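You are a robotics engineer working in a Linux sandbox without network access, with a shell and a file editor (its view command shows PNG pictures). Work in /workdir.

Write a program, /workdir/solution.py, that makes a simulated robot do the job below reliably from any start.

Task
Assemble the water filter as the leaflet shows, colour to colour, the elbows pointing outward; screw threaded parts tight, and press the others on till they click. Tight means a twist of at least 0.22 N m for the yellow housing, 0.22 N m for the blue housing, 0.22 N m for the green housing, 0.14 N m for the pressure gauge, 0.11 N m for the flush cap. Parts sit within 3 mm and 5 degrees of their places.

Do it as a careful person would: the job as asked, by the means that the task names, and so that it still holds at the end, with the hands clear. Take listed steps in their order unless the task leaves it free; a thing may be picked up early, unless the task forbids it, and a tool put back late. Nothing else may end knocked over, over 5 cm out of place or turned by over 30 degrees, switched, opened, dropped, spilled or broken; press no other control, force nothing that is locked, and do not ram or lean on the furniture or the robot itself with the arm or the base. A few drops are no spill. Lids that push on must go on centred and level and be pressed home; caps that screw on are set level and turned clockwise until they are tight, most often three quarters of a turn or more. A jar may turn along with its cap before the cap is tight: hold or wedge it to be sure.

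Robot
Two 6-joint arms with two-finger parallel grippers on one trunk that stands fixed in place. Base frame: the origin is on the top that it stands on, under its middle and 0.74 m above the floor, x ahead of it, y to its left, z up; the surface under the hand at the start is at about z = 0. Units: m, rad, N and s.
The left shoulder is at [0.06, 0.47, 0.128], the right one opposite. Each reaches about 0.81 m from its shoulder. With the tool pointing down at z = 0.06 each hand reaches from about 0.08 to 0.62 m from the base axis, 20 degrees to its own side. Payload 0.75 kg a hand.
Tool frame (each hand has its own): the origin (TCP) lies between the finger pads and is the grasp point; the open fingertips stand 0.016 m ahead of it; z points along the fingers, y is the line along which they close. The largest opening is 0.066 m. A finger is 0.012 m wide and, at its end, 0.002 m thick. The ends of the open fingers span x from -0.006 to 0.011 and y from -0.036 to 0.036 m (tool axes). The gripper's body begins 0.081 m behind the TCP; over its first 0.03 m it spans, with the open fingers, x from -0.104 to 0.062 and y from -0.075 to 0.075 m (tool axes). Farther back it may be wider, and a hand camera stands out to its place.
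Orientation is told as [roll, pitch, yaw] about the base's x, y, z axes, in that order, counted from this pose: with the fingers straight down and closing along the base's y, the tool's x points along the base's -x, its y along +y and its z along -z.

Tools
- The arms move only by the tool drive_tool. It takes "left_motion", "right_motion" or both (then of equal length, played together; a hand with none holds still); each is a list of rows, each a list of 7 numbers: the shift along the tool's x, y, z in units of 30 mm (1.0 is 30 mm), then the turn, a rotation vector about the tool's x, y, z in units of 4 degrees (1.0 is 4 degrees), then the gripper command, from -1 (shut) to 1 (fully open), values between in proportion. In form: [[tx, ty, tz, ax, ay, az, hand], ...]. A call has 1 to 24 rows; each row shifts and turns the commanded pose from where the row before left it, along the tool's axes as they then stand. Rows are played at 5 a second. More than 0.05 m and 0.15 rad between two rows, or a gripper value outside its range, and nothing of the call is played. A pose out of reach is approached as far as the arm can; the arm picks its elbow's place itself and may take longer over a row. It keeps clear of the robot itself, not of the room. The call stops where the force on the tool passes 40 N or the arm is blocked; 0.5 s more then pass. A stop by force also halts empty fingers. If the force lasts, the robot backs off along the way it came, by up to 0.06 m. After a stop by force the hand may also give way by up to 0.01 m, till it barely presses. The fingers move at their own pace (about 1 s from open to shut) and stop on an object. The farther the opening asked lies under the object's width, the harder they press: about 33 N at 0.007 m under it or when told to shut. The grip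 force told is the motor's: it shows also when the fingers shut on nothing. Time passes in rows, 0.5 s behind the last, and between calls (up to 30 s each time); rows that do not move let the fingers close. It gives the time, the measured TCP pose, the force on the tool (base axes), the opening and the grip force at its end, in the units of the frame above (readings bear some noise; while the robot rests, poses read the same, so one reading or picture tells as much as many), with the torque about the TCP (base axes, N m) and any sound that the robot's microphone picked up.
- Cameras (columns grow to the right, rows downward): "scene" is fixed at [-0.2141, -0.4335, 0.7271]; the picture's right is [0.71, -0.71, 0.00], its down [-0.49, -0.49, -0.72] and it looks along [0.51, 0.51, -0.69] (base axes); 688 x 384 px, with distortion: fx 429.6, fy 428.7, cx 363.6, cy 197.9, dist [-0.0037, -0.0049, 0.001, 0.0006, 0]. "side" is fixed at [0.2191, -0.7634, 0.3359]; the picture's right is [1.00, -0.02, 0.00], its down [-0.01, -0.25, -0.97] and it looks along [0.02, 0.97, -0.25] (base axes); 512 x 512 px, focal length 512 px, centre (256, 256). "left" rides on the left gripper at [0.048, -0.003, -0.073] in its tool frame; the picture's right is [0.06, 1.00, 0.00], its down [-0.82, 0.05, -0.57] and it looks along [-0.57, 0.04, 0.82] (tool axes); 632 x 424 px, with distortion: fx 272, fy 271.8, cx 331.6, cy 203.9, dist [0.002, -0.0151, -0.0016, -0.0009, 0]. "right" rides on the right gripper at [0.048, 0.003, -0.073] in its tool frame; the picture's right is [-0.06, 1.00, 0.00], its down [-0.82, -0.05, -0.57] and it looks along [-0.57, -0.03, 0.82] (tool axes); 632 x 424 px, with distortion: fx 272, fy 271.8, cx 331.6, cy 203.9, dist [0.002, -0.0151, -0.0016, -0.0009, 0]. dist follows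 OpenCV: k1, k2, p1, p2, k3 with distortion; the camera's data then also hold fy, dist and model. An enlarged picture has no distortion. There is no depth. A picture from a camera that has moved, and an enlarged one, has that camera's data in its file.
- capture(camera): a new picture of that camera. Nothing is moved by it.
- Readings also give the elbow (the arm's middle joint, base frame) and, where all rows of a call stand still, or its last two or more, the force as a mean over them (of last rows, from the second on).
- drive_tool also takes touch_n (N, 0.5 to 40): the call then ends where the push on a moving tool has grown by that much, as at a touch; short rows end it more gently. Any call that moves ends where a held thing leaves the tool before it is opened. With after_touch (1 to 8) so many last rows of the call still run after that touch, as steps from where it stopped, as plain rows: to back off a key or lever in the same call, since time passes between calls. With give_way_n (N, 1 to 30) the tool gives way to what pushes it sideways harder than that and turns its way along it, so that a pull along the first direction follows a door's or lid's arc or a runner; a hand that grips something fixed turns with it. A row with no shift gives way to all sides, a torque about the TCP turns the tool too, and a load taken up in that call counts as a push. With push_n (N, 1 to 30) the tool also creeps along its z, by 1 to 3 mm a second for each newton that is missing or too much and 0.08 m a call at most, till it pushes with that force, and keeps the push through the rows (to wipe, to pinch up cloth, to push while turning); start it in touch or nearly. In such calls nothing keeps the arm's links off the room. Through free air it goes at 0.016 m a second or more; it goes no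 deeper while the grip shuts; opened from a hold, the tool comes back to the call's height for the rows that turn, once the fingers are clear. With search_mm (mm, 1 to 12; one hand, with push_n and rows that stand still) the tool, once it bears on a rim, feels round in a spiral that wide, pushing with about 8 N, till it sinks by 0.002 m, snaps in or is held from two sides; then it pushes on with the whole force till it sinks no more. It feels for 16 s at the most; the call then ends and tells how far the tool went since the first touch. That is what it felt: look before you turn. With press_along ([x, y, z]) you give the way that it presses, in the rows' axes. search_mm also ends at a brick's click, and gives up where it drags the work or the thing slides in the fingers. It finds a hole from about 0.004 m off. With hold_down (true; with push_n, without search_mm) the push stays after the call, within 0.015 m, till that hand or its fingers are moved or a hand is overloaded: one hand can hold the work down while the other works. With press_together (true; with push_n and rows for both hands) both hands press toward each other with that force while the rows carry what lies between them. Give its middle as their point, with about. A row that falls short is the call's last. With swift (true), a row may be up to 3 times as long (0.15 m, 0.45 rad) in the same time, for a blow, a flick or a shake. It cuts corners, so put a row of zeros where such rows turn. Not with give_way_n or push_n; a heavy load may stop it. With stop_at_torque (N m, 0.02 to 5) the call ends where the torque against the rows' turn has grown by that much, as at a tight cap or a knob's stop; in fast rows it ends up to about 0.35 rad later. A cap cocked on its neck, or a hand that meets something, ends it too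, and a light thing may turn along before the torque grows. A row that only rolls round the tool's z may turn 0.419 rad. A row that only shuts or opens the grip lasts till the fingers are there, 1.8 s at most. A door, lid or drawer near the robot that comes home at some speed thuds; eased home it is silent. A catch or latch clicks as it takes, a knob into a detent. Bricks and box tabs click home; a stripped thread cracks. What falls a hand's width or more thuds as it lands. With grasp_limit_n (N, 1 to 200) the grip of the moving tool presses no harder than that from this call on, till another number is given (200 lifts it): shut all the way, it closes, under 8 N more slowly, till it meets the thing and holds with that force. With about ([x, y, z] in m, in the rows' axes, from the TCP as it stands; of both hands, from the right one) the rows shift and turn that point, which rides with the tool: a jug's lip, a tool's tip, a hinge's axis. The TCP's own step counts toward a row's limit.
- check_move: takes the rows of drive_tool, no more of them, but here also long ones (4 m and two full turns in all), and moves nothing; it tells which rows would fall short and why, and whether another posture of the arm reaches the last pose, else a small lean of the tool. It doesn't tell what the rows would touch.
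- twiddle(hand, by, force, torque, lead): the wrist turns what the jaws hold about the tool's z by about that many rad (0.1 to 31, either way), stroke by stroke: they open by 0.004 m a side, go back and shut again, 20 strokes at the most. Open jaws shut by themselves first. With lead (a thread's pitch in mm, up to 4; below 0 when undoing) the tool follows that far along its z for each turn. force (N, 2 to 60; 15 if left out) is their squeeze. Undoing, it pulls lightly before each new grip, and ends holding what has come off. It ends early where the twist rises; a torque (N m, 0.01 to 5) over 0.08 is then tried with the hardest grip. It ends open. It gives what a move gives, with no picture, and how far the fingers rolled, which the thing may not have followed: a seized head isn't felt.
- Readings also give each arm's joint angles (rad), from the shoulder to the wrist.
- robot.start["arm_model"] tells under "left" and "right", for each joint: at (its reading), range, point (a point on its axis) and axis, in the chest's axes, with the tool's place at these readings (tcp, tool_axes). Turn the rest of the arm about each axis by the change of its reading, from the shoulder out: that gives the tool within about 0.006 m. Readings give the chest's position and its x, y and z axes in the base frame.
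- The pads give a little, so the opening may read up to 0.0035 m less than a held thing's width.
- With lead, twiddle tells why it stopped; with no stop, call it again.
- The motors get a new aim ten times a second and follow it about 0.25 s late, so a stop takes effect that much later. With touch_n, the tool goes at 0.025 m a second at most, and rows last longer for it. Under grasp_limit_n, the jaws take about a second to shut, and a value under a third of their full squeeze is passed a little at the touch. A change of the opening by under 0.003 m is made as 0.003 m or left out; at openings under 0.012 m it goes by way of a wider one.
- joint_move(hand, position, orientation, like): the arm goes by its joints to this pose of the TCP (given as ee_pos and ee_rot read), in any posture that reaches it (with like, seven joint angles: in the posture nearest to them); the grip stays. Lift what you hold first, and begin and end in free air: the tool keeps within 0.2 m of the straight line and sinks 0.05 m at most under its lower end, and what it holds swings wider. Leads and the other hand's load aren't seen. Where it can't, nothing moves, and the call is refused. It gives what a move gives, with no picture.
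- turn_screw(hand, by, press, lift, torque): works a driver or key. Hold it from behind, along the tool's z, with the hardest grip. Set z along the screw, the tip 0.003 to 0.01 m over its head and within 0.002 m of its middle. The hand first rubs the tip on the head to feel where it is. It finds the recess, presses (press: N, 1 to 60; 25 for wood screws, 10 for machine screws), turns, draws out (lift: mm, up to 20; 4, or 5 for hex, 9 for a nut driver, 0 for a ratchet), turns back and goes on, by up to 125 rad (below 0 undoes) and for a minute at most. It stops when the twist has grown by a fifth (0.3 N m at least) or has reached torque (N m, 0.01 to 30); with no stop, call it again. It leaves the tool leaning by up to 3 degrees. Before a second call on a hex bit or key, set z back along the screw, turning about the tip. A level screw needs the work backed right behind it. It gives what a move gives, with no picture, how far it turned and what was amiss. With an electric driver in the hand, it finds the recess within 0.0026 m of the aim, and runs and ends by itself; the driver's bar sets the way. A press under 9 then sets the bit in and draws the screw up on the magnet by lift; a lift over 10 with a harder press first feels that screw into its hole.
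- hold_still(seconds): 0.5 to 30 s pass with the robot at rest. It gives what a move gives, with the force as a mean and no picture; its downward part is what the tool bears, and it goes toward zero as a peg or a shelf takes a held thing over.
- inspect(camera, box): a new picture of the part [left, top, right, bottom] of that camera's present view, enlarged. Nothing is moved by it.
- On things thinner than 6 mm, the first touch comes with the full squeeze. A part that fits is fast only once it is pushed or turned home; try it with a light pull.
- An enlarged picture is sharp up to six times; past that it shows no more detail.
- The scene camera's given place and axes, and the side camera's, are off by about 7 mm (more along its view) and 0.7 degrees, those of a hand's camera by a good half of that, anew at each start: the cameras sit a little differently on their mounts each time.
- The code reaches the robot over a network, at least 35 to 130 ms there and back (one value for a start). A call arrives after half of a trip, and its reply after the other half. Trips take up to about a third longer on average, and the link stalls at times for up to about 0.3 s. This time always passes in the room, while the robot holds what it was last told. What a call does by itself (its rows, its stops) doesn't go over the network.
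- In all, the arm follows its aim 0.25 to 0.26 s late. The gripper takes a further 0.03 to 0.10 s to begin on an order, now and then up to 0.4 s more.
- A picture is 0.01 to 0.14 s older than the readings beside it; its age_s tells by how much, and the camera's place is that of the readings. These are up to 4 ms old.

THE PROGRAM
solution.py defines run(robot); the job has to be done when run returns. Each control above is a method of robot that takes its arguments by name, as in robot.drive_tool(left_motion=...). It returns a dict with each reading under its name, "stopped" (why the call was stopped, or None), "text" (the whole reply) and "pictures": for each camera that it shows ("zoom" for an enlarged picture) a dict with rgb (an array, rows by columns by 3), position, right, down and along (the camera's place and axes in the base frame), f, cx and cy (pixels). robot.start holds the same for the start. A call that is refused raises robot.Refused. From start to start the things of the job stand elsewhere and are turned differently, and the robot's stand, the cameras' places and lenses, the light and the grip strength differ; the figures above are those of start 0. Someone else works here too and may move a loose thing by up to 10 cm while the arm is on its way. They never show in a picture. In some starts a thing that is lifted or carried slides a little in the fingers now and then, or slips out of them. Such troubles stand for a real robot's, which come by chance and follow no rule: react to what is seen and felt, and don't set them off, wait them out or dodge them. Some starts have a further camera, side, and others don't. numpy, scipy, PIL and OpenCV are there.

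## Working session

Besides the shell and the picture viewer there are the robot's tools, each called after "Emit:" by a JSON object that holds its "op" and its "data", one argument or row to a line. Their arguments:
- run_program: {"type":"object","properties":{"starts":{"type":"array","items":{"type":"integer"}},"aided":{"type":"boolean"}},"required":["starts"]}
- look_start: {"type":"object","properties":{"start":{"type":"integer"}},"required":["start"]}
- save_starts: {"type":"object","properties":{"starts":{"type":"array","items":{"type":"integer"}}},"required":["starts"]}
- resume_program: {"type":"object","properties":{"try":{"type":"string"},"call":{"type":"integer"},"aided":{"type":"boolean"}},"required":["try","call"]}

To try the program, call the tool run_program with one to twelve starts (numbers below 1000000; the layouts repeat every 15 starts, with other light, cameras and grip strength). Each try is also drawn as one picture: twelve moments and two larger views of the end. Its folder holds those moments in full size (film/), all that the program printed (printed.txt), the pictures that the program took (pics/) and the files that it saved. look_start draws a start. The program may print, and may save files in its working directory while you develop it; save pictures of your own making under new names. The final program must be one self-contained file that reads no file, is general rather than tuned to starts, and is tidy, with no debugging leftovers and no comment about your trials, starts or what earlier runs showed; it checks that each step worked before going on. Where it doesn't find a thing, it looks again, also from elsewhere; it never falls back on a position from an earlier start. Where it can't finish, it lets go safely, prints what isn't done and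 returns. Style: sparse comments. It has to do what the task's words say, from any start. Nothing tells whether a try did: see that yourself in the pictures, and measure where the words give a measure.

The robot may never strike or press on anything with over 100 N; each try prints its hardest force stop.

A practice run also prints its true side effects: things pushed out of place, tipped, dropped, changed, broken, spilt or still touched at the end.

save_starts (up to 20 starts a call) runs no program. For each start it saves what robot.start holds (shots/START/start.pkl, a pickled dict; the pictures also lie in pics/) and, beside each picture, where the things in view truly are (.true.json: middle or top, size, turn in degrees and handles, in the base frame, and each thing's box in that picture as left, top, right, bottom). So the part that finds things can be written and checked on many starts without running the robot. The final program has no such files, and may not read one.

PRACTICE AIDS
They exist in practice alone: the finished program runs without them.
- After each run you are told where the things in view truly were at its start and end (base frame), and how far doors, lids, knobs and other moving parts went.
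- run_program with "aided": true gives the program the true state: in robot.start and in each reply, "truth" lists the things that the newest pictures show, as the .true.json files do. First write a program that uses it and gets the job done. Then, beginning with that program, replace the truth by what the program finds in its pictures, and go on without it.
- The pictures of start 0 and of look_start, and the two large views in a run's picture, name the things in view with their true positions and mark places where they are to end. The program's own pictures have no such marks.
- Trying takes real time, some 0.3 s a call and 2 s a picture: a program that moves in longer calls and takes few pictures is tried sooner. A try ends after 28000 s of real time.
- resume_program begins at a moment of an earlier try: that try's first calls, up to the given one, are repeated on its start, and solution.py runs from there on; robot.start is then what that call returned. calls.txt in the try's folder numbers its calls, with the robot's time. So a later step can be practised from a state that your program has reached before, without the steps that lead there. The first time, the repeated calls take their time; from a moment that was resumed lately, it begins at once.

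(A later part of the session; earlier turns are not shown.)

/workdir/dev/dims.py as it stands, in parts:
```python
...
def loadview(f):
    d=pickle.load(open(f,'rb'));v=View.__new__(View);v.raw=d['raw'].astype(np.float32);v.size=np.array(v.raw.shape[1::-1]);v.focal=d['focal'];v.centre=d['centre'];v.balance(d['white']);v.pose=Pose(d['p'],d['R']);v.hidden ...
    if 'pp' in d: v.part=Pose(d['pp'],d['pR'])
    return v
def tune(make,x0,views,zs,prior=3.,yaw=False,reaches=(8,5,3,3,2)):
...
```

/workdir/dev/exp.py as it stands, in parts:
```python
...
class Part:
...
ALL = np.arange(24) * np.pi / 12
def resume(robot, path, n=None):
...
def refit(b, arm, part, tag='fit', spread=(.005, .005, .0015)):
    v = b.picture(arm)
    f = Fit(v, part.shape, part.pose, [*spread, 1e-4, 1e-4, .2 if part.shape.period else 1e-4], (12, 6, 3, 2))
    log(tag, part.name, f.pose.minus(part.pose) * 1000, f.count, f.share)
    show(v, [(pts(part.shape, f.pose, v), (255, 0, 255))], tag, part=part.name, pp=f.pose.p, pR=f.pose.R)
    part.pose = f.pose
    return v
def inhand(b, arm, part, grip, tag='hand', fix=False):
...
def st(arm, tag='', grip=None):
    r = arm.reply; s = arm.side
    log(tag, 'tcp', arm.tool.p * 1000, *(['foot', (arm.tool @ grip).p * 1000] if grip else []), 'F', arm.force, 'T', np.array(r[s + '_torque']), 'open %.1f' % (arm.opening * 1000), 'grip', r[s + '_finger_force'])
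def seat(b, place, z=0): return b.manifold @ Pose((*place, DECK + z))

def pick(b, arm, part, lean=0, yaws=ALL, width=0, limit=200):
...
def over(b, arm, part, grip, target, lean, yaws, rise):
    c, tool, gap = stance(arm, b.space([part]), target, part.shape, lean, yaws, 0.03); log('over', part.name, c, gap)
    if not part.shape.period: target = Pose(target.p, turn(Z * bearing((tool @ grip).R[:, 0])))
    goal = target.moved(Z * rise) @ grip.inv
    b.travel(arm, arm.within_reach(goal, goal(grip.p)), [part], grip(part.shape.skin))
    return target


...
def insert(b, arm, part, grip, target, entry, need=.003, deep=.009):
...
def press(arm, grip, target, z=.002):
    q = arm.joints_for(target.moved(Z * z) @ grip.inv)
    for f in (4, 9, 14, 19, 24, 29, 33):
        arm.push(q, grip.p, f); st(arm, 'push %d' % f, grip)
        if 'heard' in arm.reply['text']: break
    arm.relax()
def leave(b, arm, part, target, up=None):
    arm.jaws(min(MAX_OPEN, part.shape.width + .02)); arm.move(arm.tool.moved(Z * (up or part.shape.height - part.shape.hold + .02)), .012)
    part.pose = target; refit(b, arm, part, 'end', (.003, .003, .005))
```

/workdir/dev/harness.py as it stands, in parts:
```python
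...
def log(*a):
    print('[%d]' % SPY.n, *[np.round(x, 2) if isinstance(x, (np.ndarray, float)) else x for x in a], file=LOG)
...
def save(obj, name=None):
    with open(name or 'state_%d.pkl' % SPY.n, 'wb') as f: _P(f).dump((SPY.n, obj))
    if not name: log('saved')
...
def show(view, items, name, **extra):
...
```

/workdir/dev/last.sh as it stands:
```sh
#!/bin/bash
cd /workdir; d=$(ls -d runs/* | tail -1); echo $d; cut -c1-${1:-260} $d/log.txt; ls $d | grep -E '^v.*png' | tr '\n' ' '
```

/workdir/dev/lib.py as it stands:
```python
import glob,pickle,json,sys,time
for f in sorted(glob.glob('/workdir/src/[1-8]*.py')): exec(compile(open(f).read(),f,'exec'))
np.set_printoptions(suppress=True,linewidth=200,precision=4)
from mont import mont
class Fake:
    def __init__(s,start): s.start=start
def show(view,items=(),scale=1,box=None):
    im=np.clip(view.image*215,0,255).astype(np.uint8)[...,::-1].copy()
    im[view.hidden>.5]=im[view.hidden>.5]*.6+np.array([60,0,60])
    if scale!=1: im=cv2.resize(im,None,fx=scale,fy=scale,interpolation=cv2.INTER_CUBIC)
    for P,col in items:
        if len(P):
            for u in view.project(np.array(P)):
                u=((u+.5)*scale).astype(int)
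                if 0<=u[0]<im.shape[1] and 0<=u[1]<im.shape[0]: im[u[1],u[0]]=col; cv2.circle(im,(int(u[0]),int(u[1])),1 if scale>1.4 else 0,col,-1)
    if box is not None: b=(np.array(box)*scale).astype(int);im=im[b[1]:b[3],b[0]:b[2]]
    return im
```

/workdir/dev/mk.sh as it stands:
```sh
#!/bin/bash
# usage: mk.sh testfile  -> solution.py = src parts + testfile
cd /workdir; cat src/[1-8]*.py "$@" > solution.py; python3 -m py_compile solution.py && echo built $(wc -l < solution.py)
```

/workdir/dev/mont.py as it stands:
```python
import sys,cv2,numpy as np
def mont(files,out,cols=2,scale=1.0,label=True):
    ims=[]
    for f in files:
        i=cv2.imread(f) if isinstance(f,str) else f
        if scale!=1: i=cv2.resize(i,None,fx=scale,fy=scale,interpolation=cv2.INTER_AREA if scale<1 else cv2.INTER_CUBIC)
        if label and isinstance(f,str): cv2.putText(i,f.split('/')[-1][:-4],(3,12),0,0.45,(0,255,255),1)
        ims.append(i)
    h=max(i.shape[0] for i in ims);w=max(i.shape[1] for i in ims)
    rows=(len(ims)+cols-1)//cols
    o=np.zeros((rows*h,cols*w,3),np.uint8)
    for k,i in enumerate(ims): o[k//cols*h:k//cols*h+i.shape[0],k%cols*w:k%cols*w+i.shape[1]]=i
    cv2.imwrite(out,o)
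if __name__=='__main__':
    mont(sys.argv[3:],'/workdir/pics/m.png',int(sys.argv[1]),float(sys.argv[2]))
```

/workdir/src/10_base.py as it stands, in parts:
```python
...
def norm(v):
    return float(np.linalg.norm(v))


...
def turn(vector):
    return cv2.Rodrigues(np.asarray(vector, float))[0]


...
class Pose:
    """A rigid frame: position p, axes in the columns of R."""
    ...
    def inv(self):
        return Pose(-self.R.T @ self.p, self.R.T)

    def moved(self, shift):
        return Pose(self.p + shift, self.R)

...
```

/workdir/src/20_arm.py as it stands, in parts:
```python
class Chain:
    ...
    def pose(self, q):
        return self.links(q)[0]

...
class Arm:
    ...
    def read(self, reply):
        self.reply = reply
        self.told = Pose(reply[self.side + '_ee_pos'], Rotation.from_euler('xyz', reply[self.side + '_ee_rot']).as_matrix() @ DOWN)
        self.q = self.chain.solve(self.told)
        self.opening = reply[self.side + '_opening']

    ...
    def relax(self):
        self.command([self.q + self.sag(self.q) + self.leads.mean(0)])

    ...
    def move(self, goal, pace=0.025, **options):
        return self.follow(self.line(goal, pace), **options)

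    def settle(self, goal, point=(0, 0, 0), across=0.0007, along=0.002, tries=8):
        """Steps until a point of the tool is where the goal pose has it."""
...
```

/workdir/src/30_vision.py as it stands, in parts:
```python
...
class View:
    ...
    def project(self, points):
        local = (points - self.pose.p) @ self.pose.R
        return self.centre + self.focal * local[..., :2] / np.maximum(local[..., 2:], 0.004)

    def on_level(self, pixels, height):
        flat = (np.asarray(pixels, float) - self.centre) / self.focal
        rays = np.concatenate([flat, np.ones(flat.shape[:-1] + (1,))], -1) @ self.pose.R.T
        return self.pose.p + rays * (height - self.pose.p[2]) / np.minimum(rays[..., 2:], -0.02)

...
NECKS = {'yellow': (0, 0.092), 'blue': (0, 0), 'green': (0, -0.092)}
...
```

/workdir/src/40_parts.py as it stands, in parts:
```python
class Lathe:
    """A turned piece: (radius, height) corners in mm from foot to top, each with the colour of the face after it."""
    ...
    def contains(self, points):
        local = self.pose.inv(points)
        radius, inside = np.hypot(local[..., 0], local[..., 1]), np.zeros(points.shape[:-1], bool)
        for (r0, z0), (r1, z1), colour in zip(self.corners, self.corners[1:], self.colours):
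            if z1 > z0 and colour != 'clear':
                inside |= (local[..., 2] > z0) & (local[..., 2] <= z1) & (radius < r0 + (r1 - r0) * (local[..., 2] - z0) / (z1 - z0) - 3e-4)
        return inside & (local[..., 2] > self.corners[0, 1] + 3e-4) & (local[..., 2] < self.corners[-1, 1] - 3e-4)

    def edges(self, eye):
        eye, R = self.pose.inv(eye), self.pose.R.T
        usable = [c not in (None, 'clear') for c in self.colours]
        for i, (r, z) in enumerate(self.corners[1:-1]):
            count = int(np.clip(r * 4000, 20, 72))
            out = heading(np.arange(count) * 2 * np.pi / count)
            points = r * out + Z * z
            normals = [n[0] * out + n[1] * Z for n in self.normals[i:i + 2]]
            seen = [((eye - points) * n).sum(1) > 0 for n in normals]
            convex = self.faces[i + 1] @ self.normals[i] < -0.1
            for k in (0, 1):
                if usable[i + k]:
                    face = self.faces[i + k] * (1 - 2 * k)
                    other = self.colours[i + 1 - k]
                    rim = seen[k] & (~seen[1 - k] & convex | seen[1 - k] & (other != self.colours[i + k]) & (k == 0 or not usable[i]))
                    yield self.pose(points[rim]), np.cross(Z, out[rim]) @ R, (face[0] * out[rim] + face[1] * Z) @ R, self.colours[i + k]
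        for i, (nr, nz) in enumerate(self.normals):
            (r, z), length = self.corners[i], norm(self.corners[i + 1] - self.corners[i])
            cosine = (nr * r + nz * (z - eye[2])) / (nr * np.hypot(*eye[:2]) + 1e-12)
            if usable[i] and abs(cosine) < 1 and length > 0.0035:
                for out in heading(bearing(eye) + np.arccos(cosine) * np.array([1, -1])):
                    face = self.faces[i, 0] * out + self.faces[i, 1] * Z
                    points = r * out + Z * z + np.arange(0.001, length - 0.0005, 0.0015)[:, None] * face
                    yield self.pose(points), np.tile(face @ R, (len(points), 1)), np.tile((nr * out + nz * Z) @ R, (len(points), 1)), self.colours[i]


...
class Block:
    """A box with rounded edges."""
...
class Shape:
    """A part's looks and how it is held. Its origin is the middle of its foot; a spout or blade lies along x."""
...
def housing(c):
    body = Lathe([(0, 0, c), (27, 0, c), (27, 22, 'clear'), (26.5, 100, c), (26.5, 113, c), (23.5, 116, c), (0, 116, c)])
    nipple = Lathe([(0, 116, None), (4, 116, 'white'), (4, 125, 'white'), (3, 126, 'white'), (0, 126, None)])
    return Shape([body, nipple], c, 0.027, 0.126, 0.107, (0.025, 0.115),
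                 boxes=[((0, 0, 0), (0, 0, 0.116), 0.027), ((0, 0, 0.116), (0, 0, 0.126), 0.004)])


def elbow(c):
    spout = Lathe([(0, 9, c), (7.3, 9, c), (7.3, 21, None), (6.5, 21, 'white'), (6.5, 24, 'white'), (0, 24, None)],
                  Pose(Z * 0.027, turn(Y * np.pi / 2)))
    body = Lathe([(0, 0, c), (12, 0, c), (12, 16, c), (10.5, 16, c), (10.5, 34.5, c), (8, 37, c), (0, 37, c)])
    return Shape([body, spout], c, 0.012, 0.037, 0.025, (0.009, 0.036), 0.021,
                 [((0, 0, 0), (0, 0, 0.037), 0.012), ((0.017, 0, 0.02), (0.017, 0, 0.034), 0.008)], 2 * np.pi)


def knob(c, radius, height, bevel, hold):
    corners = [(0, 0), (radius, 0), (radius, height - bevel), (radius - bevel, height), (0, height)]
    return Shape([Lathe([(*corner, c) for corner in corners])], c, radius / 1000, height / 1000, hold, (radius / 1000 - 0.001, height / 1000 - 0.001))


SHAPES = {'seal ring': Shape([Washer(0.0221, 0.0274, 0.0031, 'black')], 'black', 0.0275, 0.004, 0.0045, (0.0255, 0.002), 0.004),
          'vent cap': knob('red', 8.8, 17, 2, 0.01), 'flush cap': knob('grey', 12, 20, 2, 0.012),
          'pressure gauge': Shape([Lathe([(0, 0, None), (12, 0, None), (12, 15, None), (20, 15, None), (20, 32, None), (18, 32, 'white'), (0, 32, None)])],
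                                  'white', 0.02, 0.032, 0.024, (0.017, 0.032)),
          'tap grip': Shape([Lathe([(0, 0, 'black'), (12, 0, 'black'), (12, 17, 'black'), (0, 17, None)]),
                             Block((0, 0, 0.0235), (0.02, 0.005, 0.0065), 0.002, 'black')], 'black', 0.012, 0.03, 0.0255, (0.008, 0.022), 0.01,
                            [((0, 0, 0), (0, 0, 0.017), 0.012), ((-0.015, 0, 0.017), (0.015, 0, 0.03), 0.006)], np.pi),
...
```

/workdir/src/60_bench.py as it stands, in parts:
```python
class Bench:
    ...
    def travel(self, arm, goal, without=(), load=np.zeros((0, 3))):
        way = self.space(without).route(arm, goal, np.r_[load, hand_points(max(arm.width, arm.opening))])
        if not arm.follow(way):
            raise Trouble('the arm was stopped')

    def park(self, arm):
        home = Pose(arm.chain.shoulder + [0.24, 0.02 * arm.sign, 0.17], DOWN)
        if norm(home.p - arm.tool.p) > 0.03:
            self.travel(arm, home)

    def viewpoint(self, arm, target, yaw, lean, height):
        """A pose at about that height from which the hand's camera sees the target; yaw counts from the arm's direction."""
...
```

```bash
cd /workdir; R=runs/019_start6; cat > /tmp/crop.py <<'EOF'
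import sys; sys.path.insert(0,'/workdir/dev')
from dims import *
out=[]
for f in sys.argv[2:]:
    v=loadview(f); sh=SHAPES[v.d['part']]; c=v.project(v.part(Z*sh.height/2)); h=int(max(sh.height,2*sh.radius)*.8*272/norm(v.part(Z*sh.height/2)-v.pose.p))
    s=150/h
    out.append(show(v,[],s,(max(0,c[0]-h),max(0,c[1]-h),c[0]+h,c[1]+h)))
mont(out,'/workdir/pics/m.png',int(sys.argv[1]))
EOF
python3 /tmp/crop.py 4 $R/v01{13,15,18,20,22,24,27,29,31,33,36,38,55,57,60,62}*.pkl; python3 -c "
import sys; sys.path.insert(0,'dev')
from mont import mont
mont(['$R/pics/132_zoom.png','$R/pics/133_zoom.png','$R/v0120_pressure_gauge.png','$R/v0122_tap_grip.png'],'/workdir/pics/m2.png',2)"
```

```text
(no output)
```

View /workdir/pics/m.png

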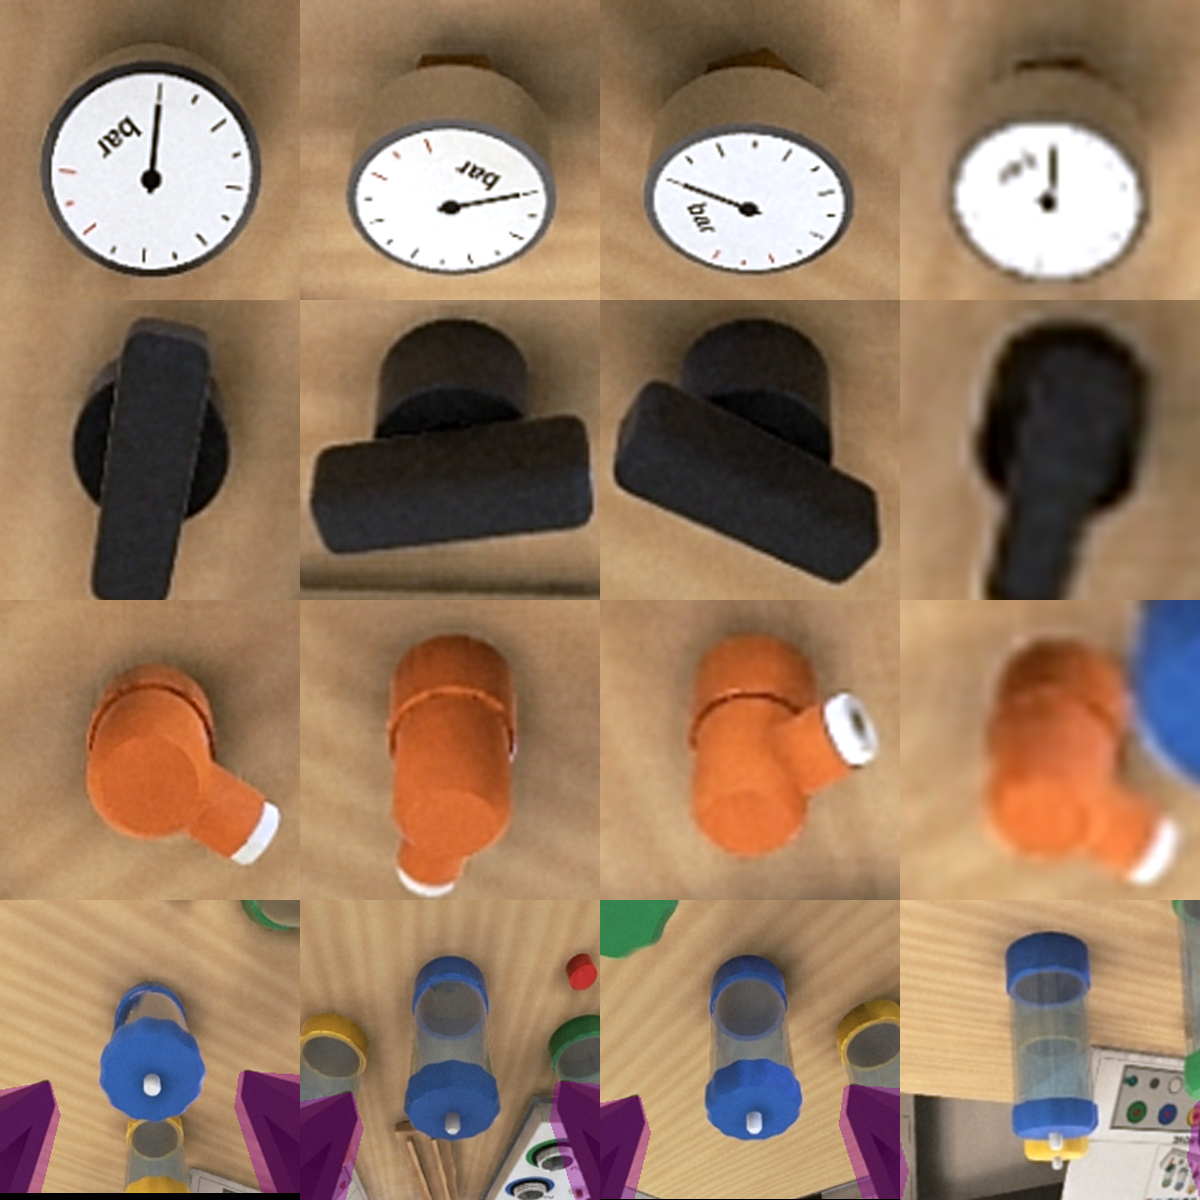

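View /workdir/pics/m2.png

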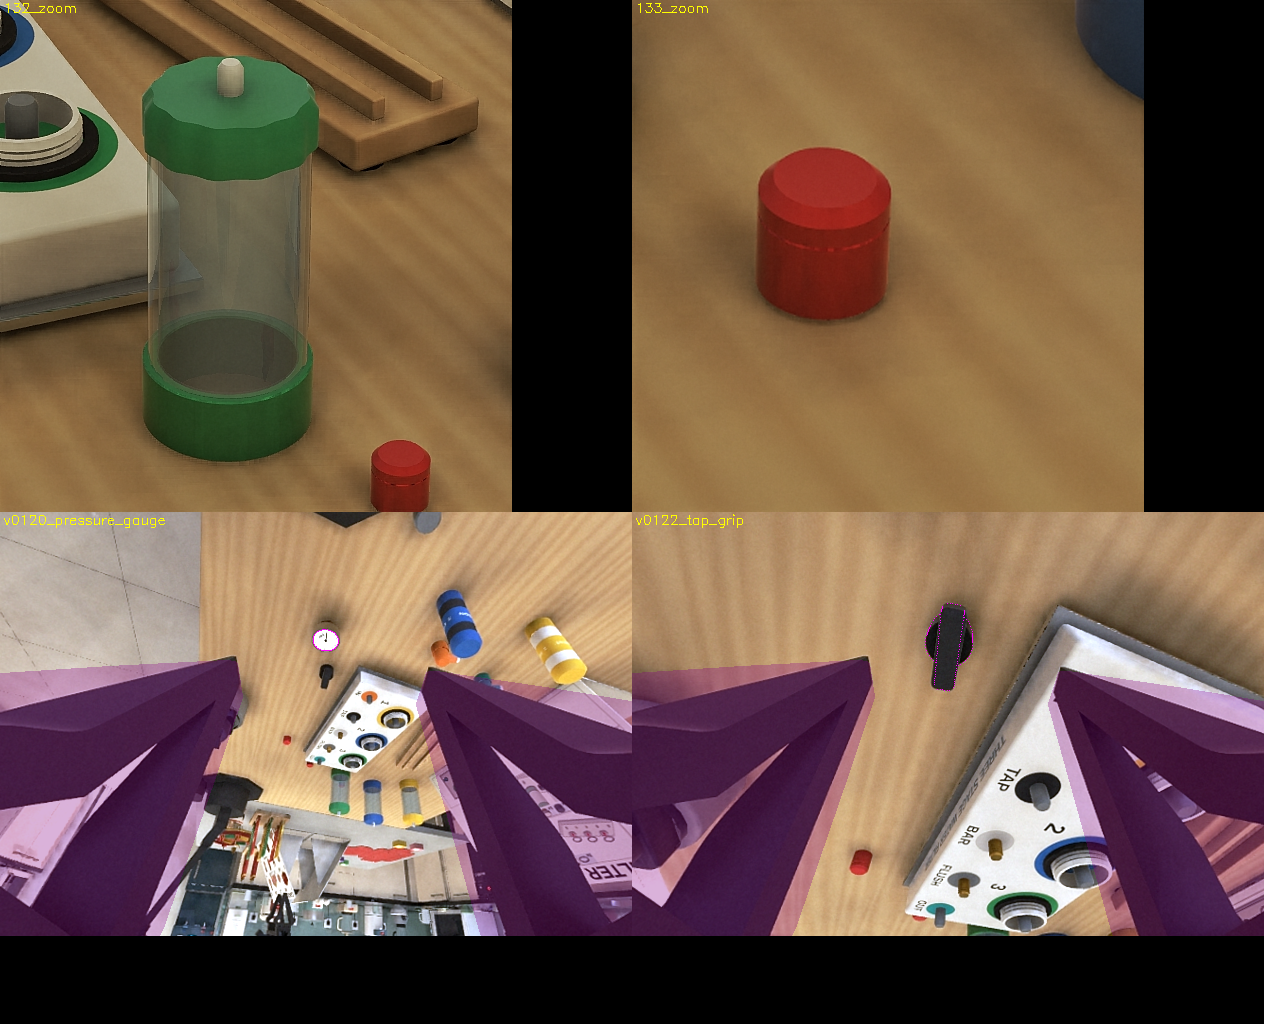

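```bash
cd /workdir/dev; cat > d3.py <<'EOF'
from dims import *
import glob
R='/workdir/runs/019_start6/'
L=lambda pat:[loadview(f) for f in sorted(glob.glob(R+pat))]
v=L('v0120*.pkl')[0]; print(v.on_level([428,10],.015))
out=[]
def ims(W,P,mk,x):
    for v,p in list(zip(W,P))[:4]:
        sh=mk(x);c=v.project(p(Z*sh.height/2)); h=int(max(sh.height,2*sh.radius)*.75*272/norm(p(Z*sh.height/2)-v.pose.p))
        out.append(show(v,[(p(np.array(sh(p.inv(v.pose.p)).points)),(255,0,255))],130/h,(max(0,c[0]-h),max(0,c[1]-h),c[0]+h,c[1]+h)))
    print([(p.p*1000).round(1) for p in P])
for c in ('green','blue'):
    W=L(f'v*{c}_housing.pkl')
    def mk(x):
        r,a,r2,b,d,e,f,g=x
        return Shape([Lathe([(0,0,c),(r,0,c),(r,a,'clear'),(r2,b,c),(r2,d,c),(r2-2,e,c),(0,e,c)]),Lathe([(0,116,None),(f,116,'white'),(f,g-1,'white'),(f-1,g,'white'),(0,g,None)])],c,.027,.126,0,0)
    x,P=tune(mk,[27,22,26.5,100,113,116,4,126],W,[0]*len(W))
ims(W,P,mk,x)
W=L('v*vent_cap.pkl');c='red'
mk=lambda x:knob('red',*x,0)
x,P=tune(mk,[8.8,17,2],W,[0]*4);ims(W,P,mk,x)
W=L('v*gauge.pkl')
mk=lambda x:Shape([Lathe([(0,0,None),(12,0,None),(12,15,None),(20,15,None),(20,x[1],None),(x[0],x[1],'white'),(0,x[1],None)])],'white',.02,.032,0,0)
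x,P=tune(mk,[18,32],W,[0]*4);ims(W,P,mk,x)
W=L('v*tap_grip.pkl')
mk=lambda x:Shape([Lathe([(0,0,'black'),(x[0],0,'black'),(x[0],x[1],'black'),(0,x[1],None)]),Block((0,0,(x[2]+x[3])/2e3),(x[4]/1e3,x[5]/1e3,(x[3]-x[2])/2e3),x[6]/1e3,'black')],'black',.02,.03,0,0)
x,P=tune(mk,[12,17,17,30,20,5,2],W,[0]*4,yaw=True);ims(W,P,mk,x)
for c in ('teal','orange'):
    W=L(f'v*{c}_elbow.pkl')
    def mk(x):
        sr,sl,wr,wl,sz,r0,h0,r1,h1,r2,h2=x
        return Shape([Lathe([(0,0,c),(r0,0,c),(r0,h0,c),(r1,h0,c),(r1,h1,c),(r2,h2,c),(0,h2,c)]),Lathe([(0,9,c),(sr,9,c),(sr,sl,None),(wr,sl,'white'),(wr,wl,'white'),(0,wl,None)],Pose(Z*sz/1e3,turn(Y*np.pi/2)))],c,.02,.037,0,0)
    x,P=tune(mk,[7.3,21,6.5,24,27,12,16,10.5,34.5,8,37],W,[0]*len(W),yaw=True)
ims(W,P,mk,x)
mont(out,'/workdir/pics/m.png',4)
EOF
python3 d3.py
```

```text
[0.1751 0.4078 0.015 ]
[ 26.58  29.04  26.71 100.39 110.78 115.19   3.94 125.7 ] n 569 inl 0.82 med 0.37
[ 26.89  29.58  26.9   99.7  110.66 114.9    4.04 125.36] n 784 inl 0.89 med 0.28
[array([ 456.5, -210.7,    0. ]), array([ 455.9, -211. ,    0. ]), array([ 456., -210.,    0.]), array([ 454.9, -211. ,    0. ])]
[ 8.64 16.35  1.44] n 186 inl 0.97 med 0.13
[array([ 369.8, -242.2,    0. ]), array([ 369.5, -242.8,    0. ]), array([ 369.7, -242.2,    0. ]), array([ 368.3, -244.1,    0. ])]
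[17.94 31.51] n 284 inl 1.0 med 0.09
[array([130.6, 240.3,   0. ]), array([130.8, 240.7,   0. ]), array([130.7, 240.1,   0. ]), array([127.4, 238.6,   0. ])]
[11.65 15.65 15.69 29.59 19.67  5.83  3.09] n 432 inl 0.9 med 0.13
[array([160.5, 162.8,   0. ]), array([159.8, 163.1,   0. ]), array([160.7, 162.9,   0. ]), array([157.8, 161.2,   0. ])]
[ 6.44 20.26  5.83 23.84 26.94 11.48 17.55 10.49 33.23  8.78 36.47] n 359 inl 0.92 med 0.17
[ 6.33 20.25  5.79 23.79 26.92 11.55 16.5  10.46 33.36  8.14 37.06] n 501 inl 0.9 med 0.22
[array([300.4, 279.7,   0. ]), array([301.3, 279.9,   0. ]), array([300.5, 279. ,   0. ]), array([298.3, 278.5,   0. ])]
```

View /workdir/pics/m.png

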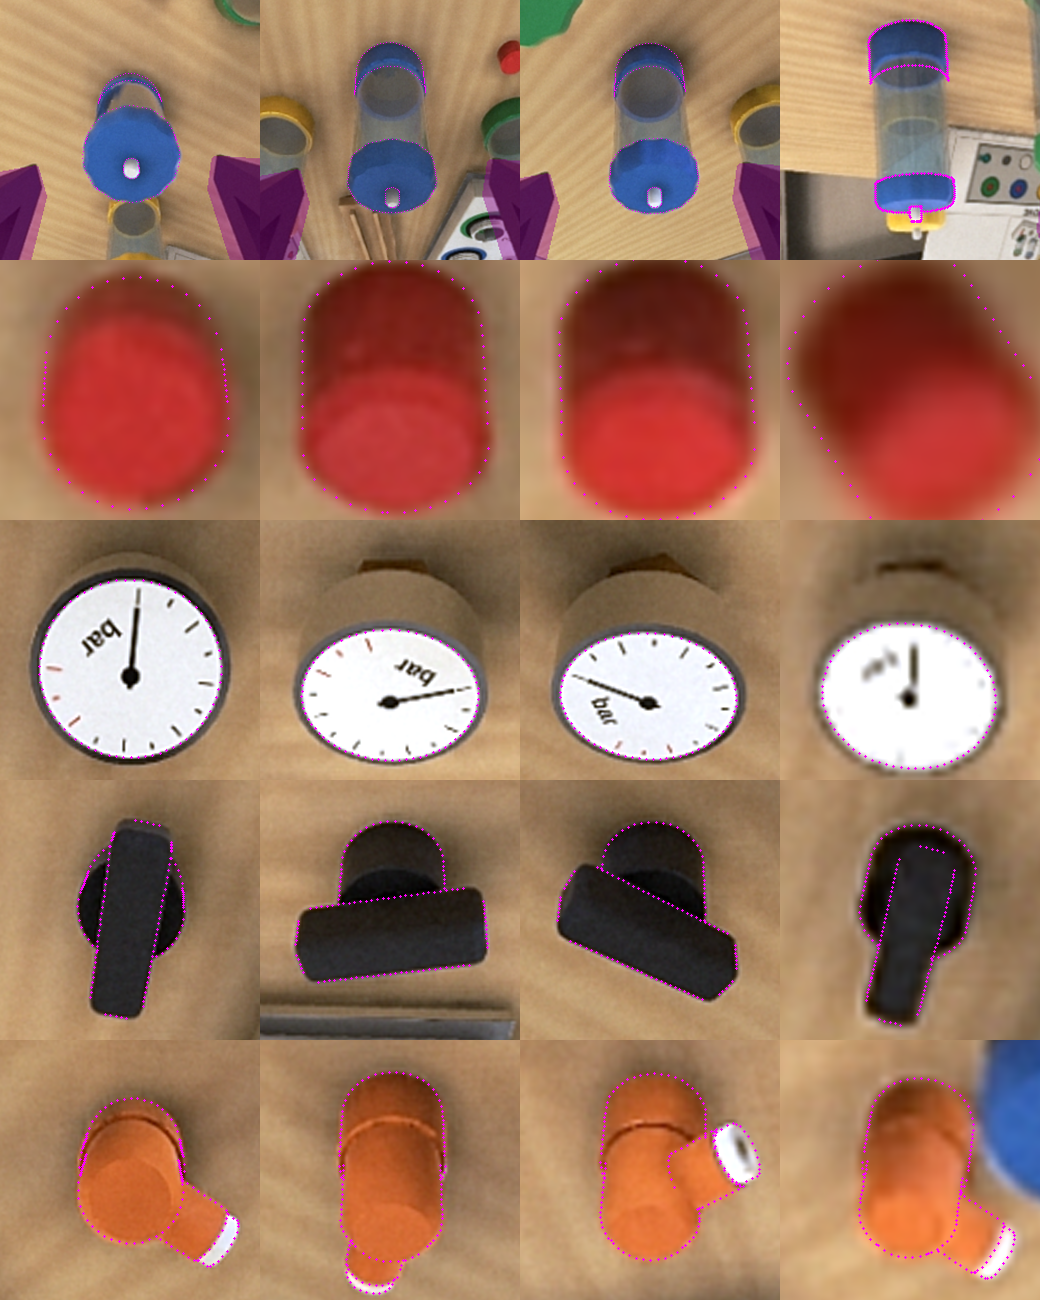

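```bash
cd /workdir; python3 - <<'EOF'
s=open('src/40_parts.py').read()
s=s.replace("""    body = Lathe([(0, 0, c), (27, 0, c), (27, 22, 'clear'), (26.5, 100, c), (26.5, 113, c), (23.5, 116, c), (0, 116, c)])
""","""    foot = Lathe([(0, 0, c), (26.8, 0, c), (26.8, 22, c), (0, 22, c)])
    cap = Lathe([(0, 100, c), (26.8, 100, c), (26.8, 111.5, c), (24.8, 115.7, c), (0, 115.7, c)])
""").replace("Shape([body, nipple], c","Shape([foot, cap, nipple], c")
s=s.replace("(7.3, 9, c), (7.3, 21, None), (6.5, 21, 'white'), (6.5, 24, 'white'), (0, 24, None)","(6.4, 9, c), (6.4, 20.3, None), (5.8, 20.3, 'white'), (5.8, 23.8, 'white'), (0, 23.8, None)")
s=s.replace("(12, 0, c), (12, 16, c), (10.5, 16, c), (10.5, 34.5, c), (8, 37, c)","(11.6, 0, c), (11.6, 17, c), (10.5, 17, c), (10.5, 33.8, c), (8.4, 37, c)")
s=s.replace("knob('red', 8.8, 17, 2, 0.01)","knob('red', 8.7, 17, 1.7, 0.01)")
s=s.replace("(12, 0, 'black'), (12, 17, 'black'), (0, 17, None)","(11.7, 0, 'black'), (11.7, 16.2, 'black'), (0, 16.2, None)").replace("Block((0, 0, 0.0235), (0.02, 0.005, 0.0065), 0.002, 'black')","Block((0, 0, 0.0231), (0.0197, 0.0058, 0.0069), 0.003, 'black')").replace("(0.008, 0.022), 0.01,","(0.008, 0.022), 0.012,")
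s=s.replace("            if z1 > z0 and colour != 'clear':","            if z1 > z0:").replace("usable = [c not in (None, 'clear') for c in self.colours]","usable = [c is not None for c in self.colours]").replace("for (r0, z0), (r1, z1), colour in zip(self.corners, self.corners[1:], self.colours):","for (r0, z0), (r1, z1) in zip(self.corners, self.corners[1:]):")
open('src/40_parts.py','w').write(s)
EOF
cat >> dev/exp.py <<'EOF'
def relay(b, arm, part, spot, lean=0):
    grip, g0 = pick(b, arm, part, lean)
    target = over(b, arm, part, grip, Pose(spot), lean, ALL, .03)
    arm.move(target.moved(-Z * .002) @ grip.inv, .005, touching=True); st(arm, 'down', grip); arm.relax()
    leave(b, arm, part, Pose((arm.tool @ grip).p * [1, 1, 0])); b.park(arm)
def house(b, arm, colour, lean=0):
    part = P(b, colour + ' housing')
    grip, g0 = pick(b, arm, part, lean)
    target = over(b, arm, part, grip, seat(b, NECKS[colour]), lean, ALL, .11)
    grip = inhand(b, arm, part, grip, fix=True)
    at = lambda z: target.moved(Z * z) @ grip.inv
    arm.move(at(.09), .005); st(arm, 'over', grip)
    arm.move(at(.024), .008); st(arm, 'over', grip)
    grip = inhand(b, arm, part, grip, fix=True)
    arm.settle(at(.02), grip.p, tries=4); st(arm, 'over', grip); log(target.p * 1000)
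    for z in (.012, .006, 0):
        arm.move(at(z), .003, touching=True); st(arm, 'z', grip)
    grip = inhand(b, arm, part, grip, fix=True); st(arm, 'z', grip)
    return part, grip, target
EOF
cat > dev/e3.py <<'EOF'
def run(robot):
    b, T = resume(robot, '014_start6/state_109.pkl')
    for p in b.parts:
        if 'elbow' in p.name: p.pose = p.pose @ Pose(-X * .006)
    b.parts.append(Part('flush cap', Pose([.175, .408, 0])))
    L, R = b.arms
    part = P(b, 'flush cap')
    for yaw, lean, h in ((0, 0, .05), (1.2, .4, .05), (-1.2, .4, .05), (0, .4, .04)):
        pose = b.viewpoint(L, part.pose.p + Z * part.shape.height / 2, yaw, lean, h + part.shape.height)
        if pose: b.travel(L, pose); refit(b, L, Part(part.name, part.pose), 'flush')
    for colour, arm in (('yellow', L), ('blue', L), ('green', R)):
        part = P(b, colour + ' cartridge')
        if arm is R: relay(b, L, part, (.15, .03, 0))
        grip, g0 = pick(b, arm, part, 0)
        target = over(b, arm, part, grip, seat(b, NECKS[colour]), 0, ALL, .04)
        grip = insert(b, arm, part, grip, target, .018)
        press(arm, grip, target)
        leave(b, arm, part, target)
    save((b, T, SPY.cams))
    part, grip, target = house(b, R, 'green')
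    save((b, T, SPY.cams))
    save((grip, target), 'g.pkl')
EOF
dev/mk.sh dev/harness.py dev/exp.py dev/e3.py
```

```text
built 1034
```

Emit:
{"op": "resume_program", "data": {
  "try": "014_start6",
  "call": 109
}}

```text
start 6: the program ran to its end; ended at 317 s after 142 calls; force stops 2, the hardest at 52 N; side effects: prefilter housing2 is still touched; picture: runs/020_start6/film.png
truly, at the start (base frame, m): seal ring middle [0.422, 0.154, 0.029], turned -77.0 degrees; seal ring middle [0.442, 0.068, 0.029], turned -77.0 degrees; seal ring middle [0.461, -0.018, 0.029], turned -77.0 degrees; yellow cartridge middle [0.403, 0.361, 0.05], turned -109.0 degrees; yellow housing middle [0.545, -0.158, 0.063], turned -74.0 degrees; vent cap middle [0.154, -0.083, 0.009], turned -65.0 degrees; blue cartridge middle [0.264, 0.342, 0.05], turned -124.0 degrees; blue housing middle [0.454, -0.214, 0.063], turned -113.0 degrees; vent cap middle [0.368, -0.246, 0.009], turned -98.0 degrees; green cartridge middle [0.484, 0.233, 0.05], turned -83.0 degrees; green housing middle [0.337, -0.183, 0.063], turned -62.0 degrees; vent cap middle [0.24, -0.167, 0.009], turned -70.0 degrees; orange elbow middle [0.307, 0.28, 0.019], turned -157.0 degrees; teal elbow middle [0.413, 0.257, 0.019], turned 25.0 degrees; tap grip middle [0.16, 0.16, 0.015], turned 11.0 degrees; pressure gauge middle [0.131, 0.238, 0.016], turned -120.0 degrees
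truly, at the end (base frame, m): seal ring middle [0.312, 0.132, 0.038], turned -146.0 degrees; seal ring middle [0.312, 0.04, 0.038], turned -152.0 degrees; seal ring middle [0.312, -0.052, 0.038], turned -20.0 degrees; yellow cartridge middle [0.409, 0.386, 0.016], turned -23.0 degrees; yellow housing middle [0.545, -0.158, 0.063], turned -74.0 degrees; vent cap middle [0.154, -0.083, 0.009], turned -65.0 degrees; blue cartridge middle [0.31, 0.042, 0.09], turned -152.0 degrees; blue housing middle [0.454, -0.214, 0.063], turned -113.0 degrees; vent cap middle [0.368, -0.246, 0.009], turned -98.0 degrees; green cartridge middle [0.312, -0.052, 0.086], turned -135.0 degrees; green housing middle [0.31, -0.051, 0.111], turned -45.0 degrees; vent cap middle [0.24, -0.167, 0.009], turned -70.0 degrees; orange elbow middle [0.307, 0.28, 0.019], turned -157.0 degrees; teal elbow middle [0.413, 0.257, 0.019], turned 25.0 degrees; tap grip middle [0.16, 0.16, 0.015], turned 11.0 degrees; pressure gauge middle [0.131, 0.238, 0.016], turned -120.0 degrees
```

```bash
cd /workdir; dev/last.sh 170 | grep -v -E 'push|shut|lifted| tcp \[.*open 5[56]'
```

```text
runs/020_start6
[111] flush flush cap [-2.15  4.68  4.9   0.    0.    0.  ] 60 0.86
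[114] flush flush cap [-0.7   3.64  1.46 -0.    0.    0.  ] 43 0.61
[117] flush flush cap [-0.04  6.15  2.91  0.   -0.   -0.  ] 68 0.97
[119] flush flush cap [ 0.85  2.42  1.    0.    0.   -0.  ] 46 0.66
[119] pick yellow cartridge 0.0 0.05
[121] fit yellow cartridge [-0.95  2.55  0.21 -0.   -0.   -0.  ] 123 0.45
[122]     drive_tool stopped in row 8 (left hand): the force on the tool passed its limit at 47 N (the readings are from after the stop); the commanded pose is now the me
[123]     drive_tool stopped in row 2 (left hand): the force on the tool passed its limit at 52 N (the readings are from after the stop); the commanded pose is now the me
[124]     drive_tool  stops so far: 2, the hardest at 52 N
[125]     drive_tool  stops so far: 2, the hardest at 52 N
[126]     drive_tool  stops so far: 2, the hardest at 52 N
[127] fit yellow cartridge [ 1.91  0.69 -0.08  0.   -0.    0.  ] 5 0.02
[128]     drive_tool  stops so far: 2, the hardest at 52 N
[129]     drive_tool  stops so far: 2, the hardest at 52 N
[130] hand yellow cartridge foot moved (tool) [-2.83  0.45 -0.78 -0.79 -8.57  0.  ] 9 0.09
[130] over yellow cartridge 0.0 0.02
[131]     drive_tool  stops so far: 2, the hardest at 52 N
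[132]     drive_tool  stops so far: 2, the hardest at 52 N
[133]     drive_tool  stops so far: 2, the hardest at 52 N
[134] hand yellow cartridge foot moved (tool) [  4.17  -1.19  -4.28   5.78 102.6    0.08] 35 0.38
[134]    fix [ 0.6  -0.05 -0.29 -0.16  0.8  -0.16] 89 0.98
[135]     drive_tool  stops so far: 2, the hardest at 52 N
[136]     drive_tool  stops so far: 2, the hardest at 52 N
[137]     drive_tool  stops so far: 2, the hardest at 52 N
[138]     drive_tool  stops so far: 2, the hardest at 52 N
[139]     drive_tool  stops so far: 2, the hardest at 52 N
[139] attempt 0 [-0.99  0.18 22.34] [-0.41  0.48  8.48] [ 5.6 -7.9 -1.3]
[140]     drive_tool  stops so far: 2, the hardest at 52 N
[141]     drive_tool  stops so far: 2, the hardest at 52 N
[142]     drive_tool  stops so far: 2, the hardest at 52 N
[143]     drive_tool  stops so far: 2, the hardest at 52 N
[144]     drive_tool  stops so far: 2, the hardest at 52 N
[145]     drive_tool  stops so far: 2, the hardest at 52 N
[146]     drive_tool  stops so far: 2, the hardest at 52 N
[147]     drive_tool  stops so far: 2, the hardest at 52 N
[148]     drive_tool  stops so far: 2, the hardest at 52 N
[149]     drive_tool  stops so far: 2, the hardest at 52 N
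[150] end yellow cartridge [-0.22  1.17  8.44  0.   -0.    0.  ] 29 0.1
[150] pick blue cartridge 0.0 0.05
[151]     drive_tool  stops so far: 2, the hardest at 52 N
[152] fit blue cartridge [ 0.22  2.21 -0.58  0.    0.   -0.  ] 164 0.58
[153]     drive_tool  stops so far: 2, the hardest at 52 N
[154]     drive_tool  stops so far: 2, the hardest at 52 N
[155]     drive_tool  stops so far: 2, the hardest at 52 N
[156]     drive_tool  stops so far: 2, the hardest at 52 N
[157]     drive_tool  stops so far: 2, the hardest at 52 N
[158] fit blue cartridge [ 0.56 -0.17 -0.4   0.    0.   -0.  ] 178 0.62
[159]     drive_tool  stops so far: 2, the hardest at 52 N
[160]     drive_tool  stops so far: 2, the hardest at 52 N
[161] hand blue cartridge foot moved (tool) [-0.07  0.18  0.22 -1.28  3.67  0.  ] 116 0.76
[161] over blue cartridge 0.0 0.02
[162]     drive_tool  stops so far: 2, the hardest at 52 N
[163]     drive_tool  stops so far: 2, the hardest at 52 N
[164]     drive_tool  stops so far: 2, the hardest at 52 N
[165] hand blue cartridge foot moved (tool) [ 0.14 -0.07  0.    0.97  2.17 -0.  ] 92 0.61
[165]    fix [-0.07  0.32  0.13 -1.63  0.22  4.05] 96 0.9
[166]     drive_tool  stops so far: 2, the hardest at 52 N
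[167]     drive_tool  stops so far: 2, the hardest at 52 N
[168]     drive_tool  stops so far: 2, the hardest at 52 N
[169]     drive_tool  stops so far: 2, the hardest at 52 N
[170]     drive_tool  stops so far: 2, the hardest at 52 N
[170] attempt 0 [ 0.65  1.57 21.23] [ 3.38 -1.34 17.23] [ 2.1 -2.9 18. ]
[171]     drive_tool  stops so far: 2, the hardest at 52 N
[172]     drive_tool  stops so far: 2, the hardest at 52 N
[173] hand blue cartridge foot moved (tool) [ 2.75 -0.17 -0.31  4.9  66.4  -0.  ] 101 0.65
[173]    fix [-0.11  0.03 -0.12 -1.56 -0.67  0.35] 92 0.87
[174]     drive_tool  stops so far: 2, the hardest at 52 N
[175]     drive_tool  stops so far: 2, the hardest at 52 N
[176]     drive_tool  stops so far: 2, the hardest at 52 N
[177]     drive_tool  stops so far: 2, the hardest at 52 N
[178]     drive_tool  stops so far: 2, the hardest at 52 N
[178] attempt 1 [ 0.06  0.   20.75] [ 0.66 -0.31 11.97] [ 4.7 -8.9  2.8]
[179]     drive_tool  stops so far: 2, the hardest at 52 N
[180]     drive_tool  stops so far: 2, the hardest at 52 N
[181]     drive_tool  stops so far: 2, the hardest at 52 N
[182]     drive_tool  stops so far: 2, the hardest at 52 N
[183]     drive_tool  stops so far: 2, the hardest at 52 N
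[184]     drive_tool  stops so far: 2, the hardest at 52 N
[185]     drive_tool  stops so far: 2, the hardest at 52 N
[186]     drive_tool  stops so far: 2, the hardest at 52 N
[187]     drive_tool  stops so far: 2, the hardest at 52 N
[188]     drive_tool  stops so far: 2, the hardest at 52 N
[189] end blue cartridge [-2.65  2.66  1.79  0.   -0.   -0.  ] 90 0.31
[189] pick green cartridge 0.01 0.04
[190]     drive_tool  stops so far: 2, the hardest at 52 N
[191] fit green cartridge [-0.02  2.44  0.02 -0.    0.    0.  ] 111 0.47
[192]     drive_tool  stops so far: 2, the hardest at 52 N
[193]     drive_tool  stops so far: 2, the hardest at 52 N
[194]     drive_tool  stops so far: 2, the hardest at 52 N
[195] fit green cartridge [ 0.48  0.38  0.23 -0.01 -0.01 -0.  ] 132 0.55
[196]     drive_tool  stops so far: 2, the hardest at 52 N
[197]     drive_tool  stops so far: 2, the hardest at 52 N
[198] hand green cartridge foot moved (tool) [-0.67 -0.1   0.46  5.58 -0.1  -0.  ] 80 0.58
[198] over green cartridge 0.0 0.04
[199]     drive_tool  stops so far: 2, the hardest at 52 N
[200]     drive_tool  stops so far: 2, the hardest at 52 N
[201]     drive_tool  stops so far: 2, the hardest at 52 N
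[201] down tcp [150.7   29.33  50.92] foot [151.12  28.73  -1.54] F [ 0.4 -2.6  8.1] T [ 0.26  0.03 -0.09] open 29.8 grip 33.4
[202]     drive_tool  stops so far: 2, the hardest at 52 N
[203]     drive_tool  stops so far: 2, the hardest at 52 N
[204]     drive_tool  stops so far: 2, the hardest at 52 N
[205] end green cartridge [-0.5  -0.2  -2.44 -0.    0.    0.  ] 130 0.55
[206]     drive_tool  stops so far: 2, the hardest at 52 N
[206] pick green cartridge 0.0 0.03
[207]     drive_tool  stops so far: 2, the hardest at 52 N
[208]     drive_tool  stops so far: 2, the hardest at 52 N
[209] fit green cartridge [-0.29  0.5   0.42  0.   -0.    0.  ] 107 0.44
[210]     drive_tool  stops so far: 2, the hardest at 52 N
[211]     drive_tool  stops so far: 2, the hardest at 52 N
[212]     drive_tool  stops so far: 2, the hardest at 52 N
[213]     drive_tool  stops so far: 2, the hardest at 52 N
[214]     drive_tool  stops so far: 2, the hardest at 52 N
[215] fit green cartridge [ 0.59 -0.23  1.38  0.   -0.   -0.  ] 126 0.52
[216]     drive_tool  stops so far: 2, the hardest at 52 N
[217]     drive_tool  stops so far: 2, the hardest at 52 N
[218] hand green cartridge foot moved (tool) [-1.87  0.31 -1.56 -4.12 -4.11  0.  ] 64 0.46
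[218] over green cartridge 0.0 0.02
[219]     drive_tool  stops so far: 2, the hardest at 52 N
[220]     drive_tool  stops so far: 2, the hardest at 52 N
[221]     drive_tool  stops so far: 2, the hardest at 52 N
[222] hand green cartridge foot moved (tool) [ 0.02 -0.06 -0.19  0.81 -1.34  0.  ] 51 0.37
[222]    fix [-0.02 -0.2   0.28 -0.07  0.57 -2.56] 88 1.0
[223]     drive_tool  stops so far: 2, the hardest at 52 N
[224]     drive_tool  stops so far: 2, the hardest at 52 N
[225]     drive_tool  stops so far: 2, the hardest at 52 N
[226]     drive_tool  stops so far: 2, the hardest at 52 N
[227]     drive_tool  stops so far: 2, the hardest at 52 N
[227] attempt 0 [-0.14  0.15 20.88] [ 0.41  0.68 10.82] [0.9 1.  6.9]
[228]     drive_tool  stops so far: 2, the hardest at 52 N
[229]     drive_tool  stops so far: 2, the hardest at 52 N
[230]     drive_tool  heard: snap | stops so far: 2, the hardest at 52 N
[231]     drive_tool  stops so far: 2, the hardest at 52 N
[232]     drive_tool  stops so far: 2, the hardest at 52 N
[233]     drive_tool  stops so far: 2, the hardest at 52 N
[234] end green cartridge [ 0.68 -0.13 -0.76  0.    0.    0.  ] 111 0.46
[234] saved
[234] pick green housing 0.0 0.05
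[235]     drive_tool  stops so far: 2, the hardest at 52 N
[236] fit green housing [ 1.87  2.98 -1.67 -0.   -0.   -0.  ] 111 0.6
[237]     drive_tool  stops so far: 2, the hardest at 52 N
[237]  tcp [ 338.69 -179.77  114.58] F [ 0.4 -0.5  3.3] T [-0.19  0.14  0.05] open 65.6 grip 0.1
[238] fit green housing [-0.44 -0.14  1.67 -0.    0.   -0.  ] 101 0.55
[239]     drive_tool  stops so far: 2, the hardest at 52 N
[240]     drive_tool  stops so far: 2, the hardest at 52 N
[241] hand green housing foot moved (tool) [ 0.41 -0.76 -2.73  8.68  2.96 -0.  ] 84 0.52
[241] over green housing 0.04 0.02
[242]     drive_tool  stops so far: 2, the hardest at 52 N
[243] hand green housing foot moved (tool) [ 0.01 -0.02 -0.02  0.05 -0.12  0.  ] 94 0.58
[243]    fix [-0.08  0.3   0.01 -0.37 -0.08  0.07] 136 1.0
[244]     drive_tool  stops so far: 2, the hardest at 52 N
[244] over tcp [313.07 -48.49 240.5 ] foot [312.3  -48.27 126.26] F [ 8.4 15.1  5.5] T [-0.2   0.13 -0.03] open 52.2 grip 32.8
[245]     drive_tool  stops so far: 2, the hardest at 52 N
[245] over tcp [314.82 -50.85 174.67] foot [314.77 -51.21  60.42] F [ 7.2 13.2  2.8] T [-0.18  0.15 -0.02] open 52.2 grip 32.5
[246] hand green housing foot moved (tool) [-0.52 -1.67  0.26 14.   -2.34 -0.  ] 69 0.42
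[246]    fix [ 0.37 -0.21 -0.13 -0.11 -0.61 -0.56] 99 1.0
[247]     drive_tool  stops so far: 2, the hardest at 52 N
[247] over tcp [311.98 -48.65 171.1 ] foot [312.43 -49.13  56.56] F [1.  0.7 2.8] T [-0.22  0.06  0.01] open 52.2 grip 33.4
[247] [312.92 -49.48  36.02]
[248]     drive_tool  stops so far: 2, the hardest at 52 N
[248] z tcp [311.81 -48.73 161.33] foot [311.65 -48.88  46.8 ] F [ 7.1 12.9  0.9] T [-0.25  0.07 -0.01] open 52.2 grip 33.2
[249]     drive_tool  stops so far: 2, the hardest at 52 N
[249] z tcp [311.62 -50.11 161.59] foot [311.9  -48.94  47.06] F [6.8 9.6 6.3] T [-0.39  0.14  0.03] open 52.2 grip 32.7
[250]     drive_tool  stops so far: 2, the hardest at 52 N
[250] z tcp [312.33 -48.42 161.54] foot [313.35 -45.82  47.04] F [-2.7 -3.8 13.4] T [-0.1  -0.02 -0.03] open 52.2 grip 32.8
[251] hand green housing foot moved (tool) [ 0.17  0.27  0.1  -1.56  6.01  0.  ] 75 0.46
[251]    fix [-0.4  -0.32  0.1   0.13 -0.19  0.51] 94 0.99
[251] z tcp [311.94 -48.74 161.64] foot [312.65 -46.14  47.04] F [-2.7 -3.8 13.4] T [-0.1  -0.02 -0.03] open 52.2 grip 32.8
[251] saved
v0111_flush.png v0114_flush.png v0117_flush.png v0119_flush.png v0121_fit.png v0127_fit.png v0130_hand.png v0134_hand.png v0150_end.png v0152_fit.png v0158_fit.png v0161_hand.png v0165_hand.png v0173_hand.png v0189_end.png v0191_fit.png v0195_fit.png v0198_hand.png v0205_end.png v0209_fit.png v0215_fit.png v0218_hand.png v0222_hand.png v0234_end.png v0236_fit.png v0238_fit.png v0241_hand.png v0243_hand.png v0246_hand.png v0251_hand.png 
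```

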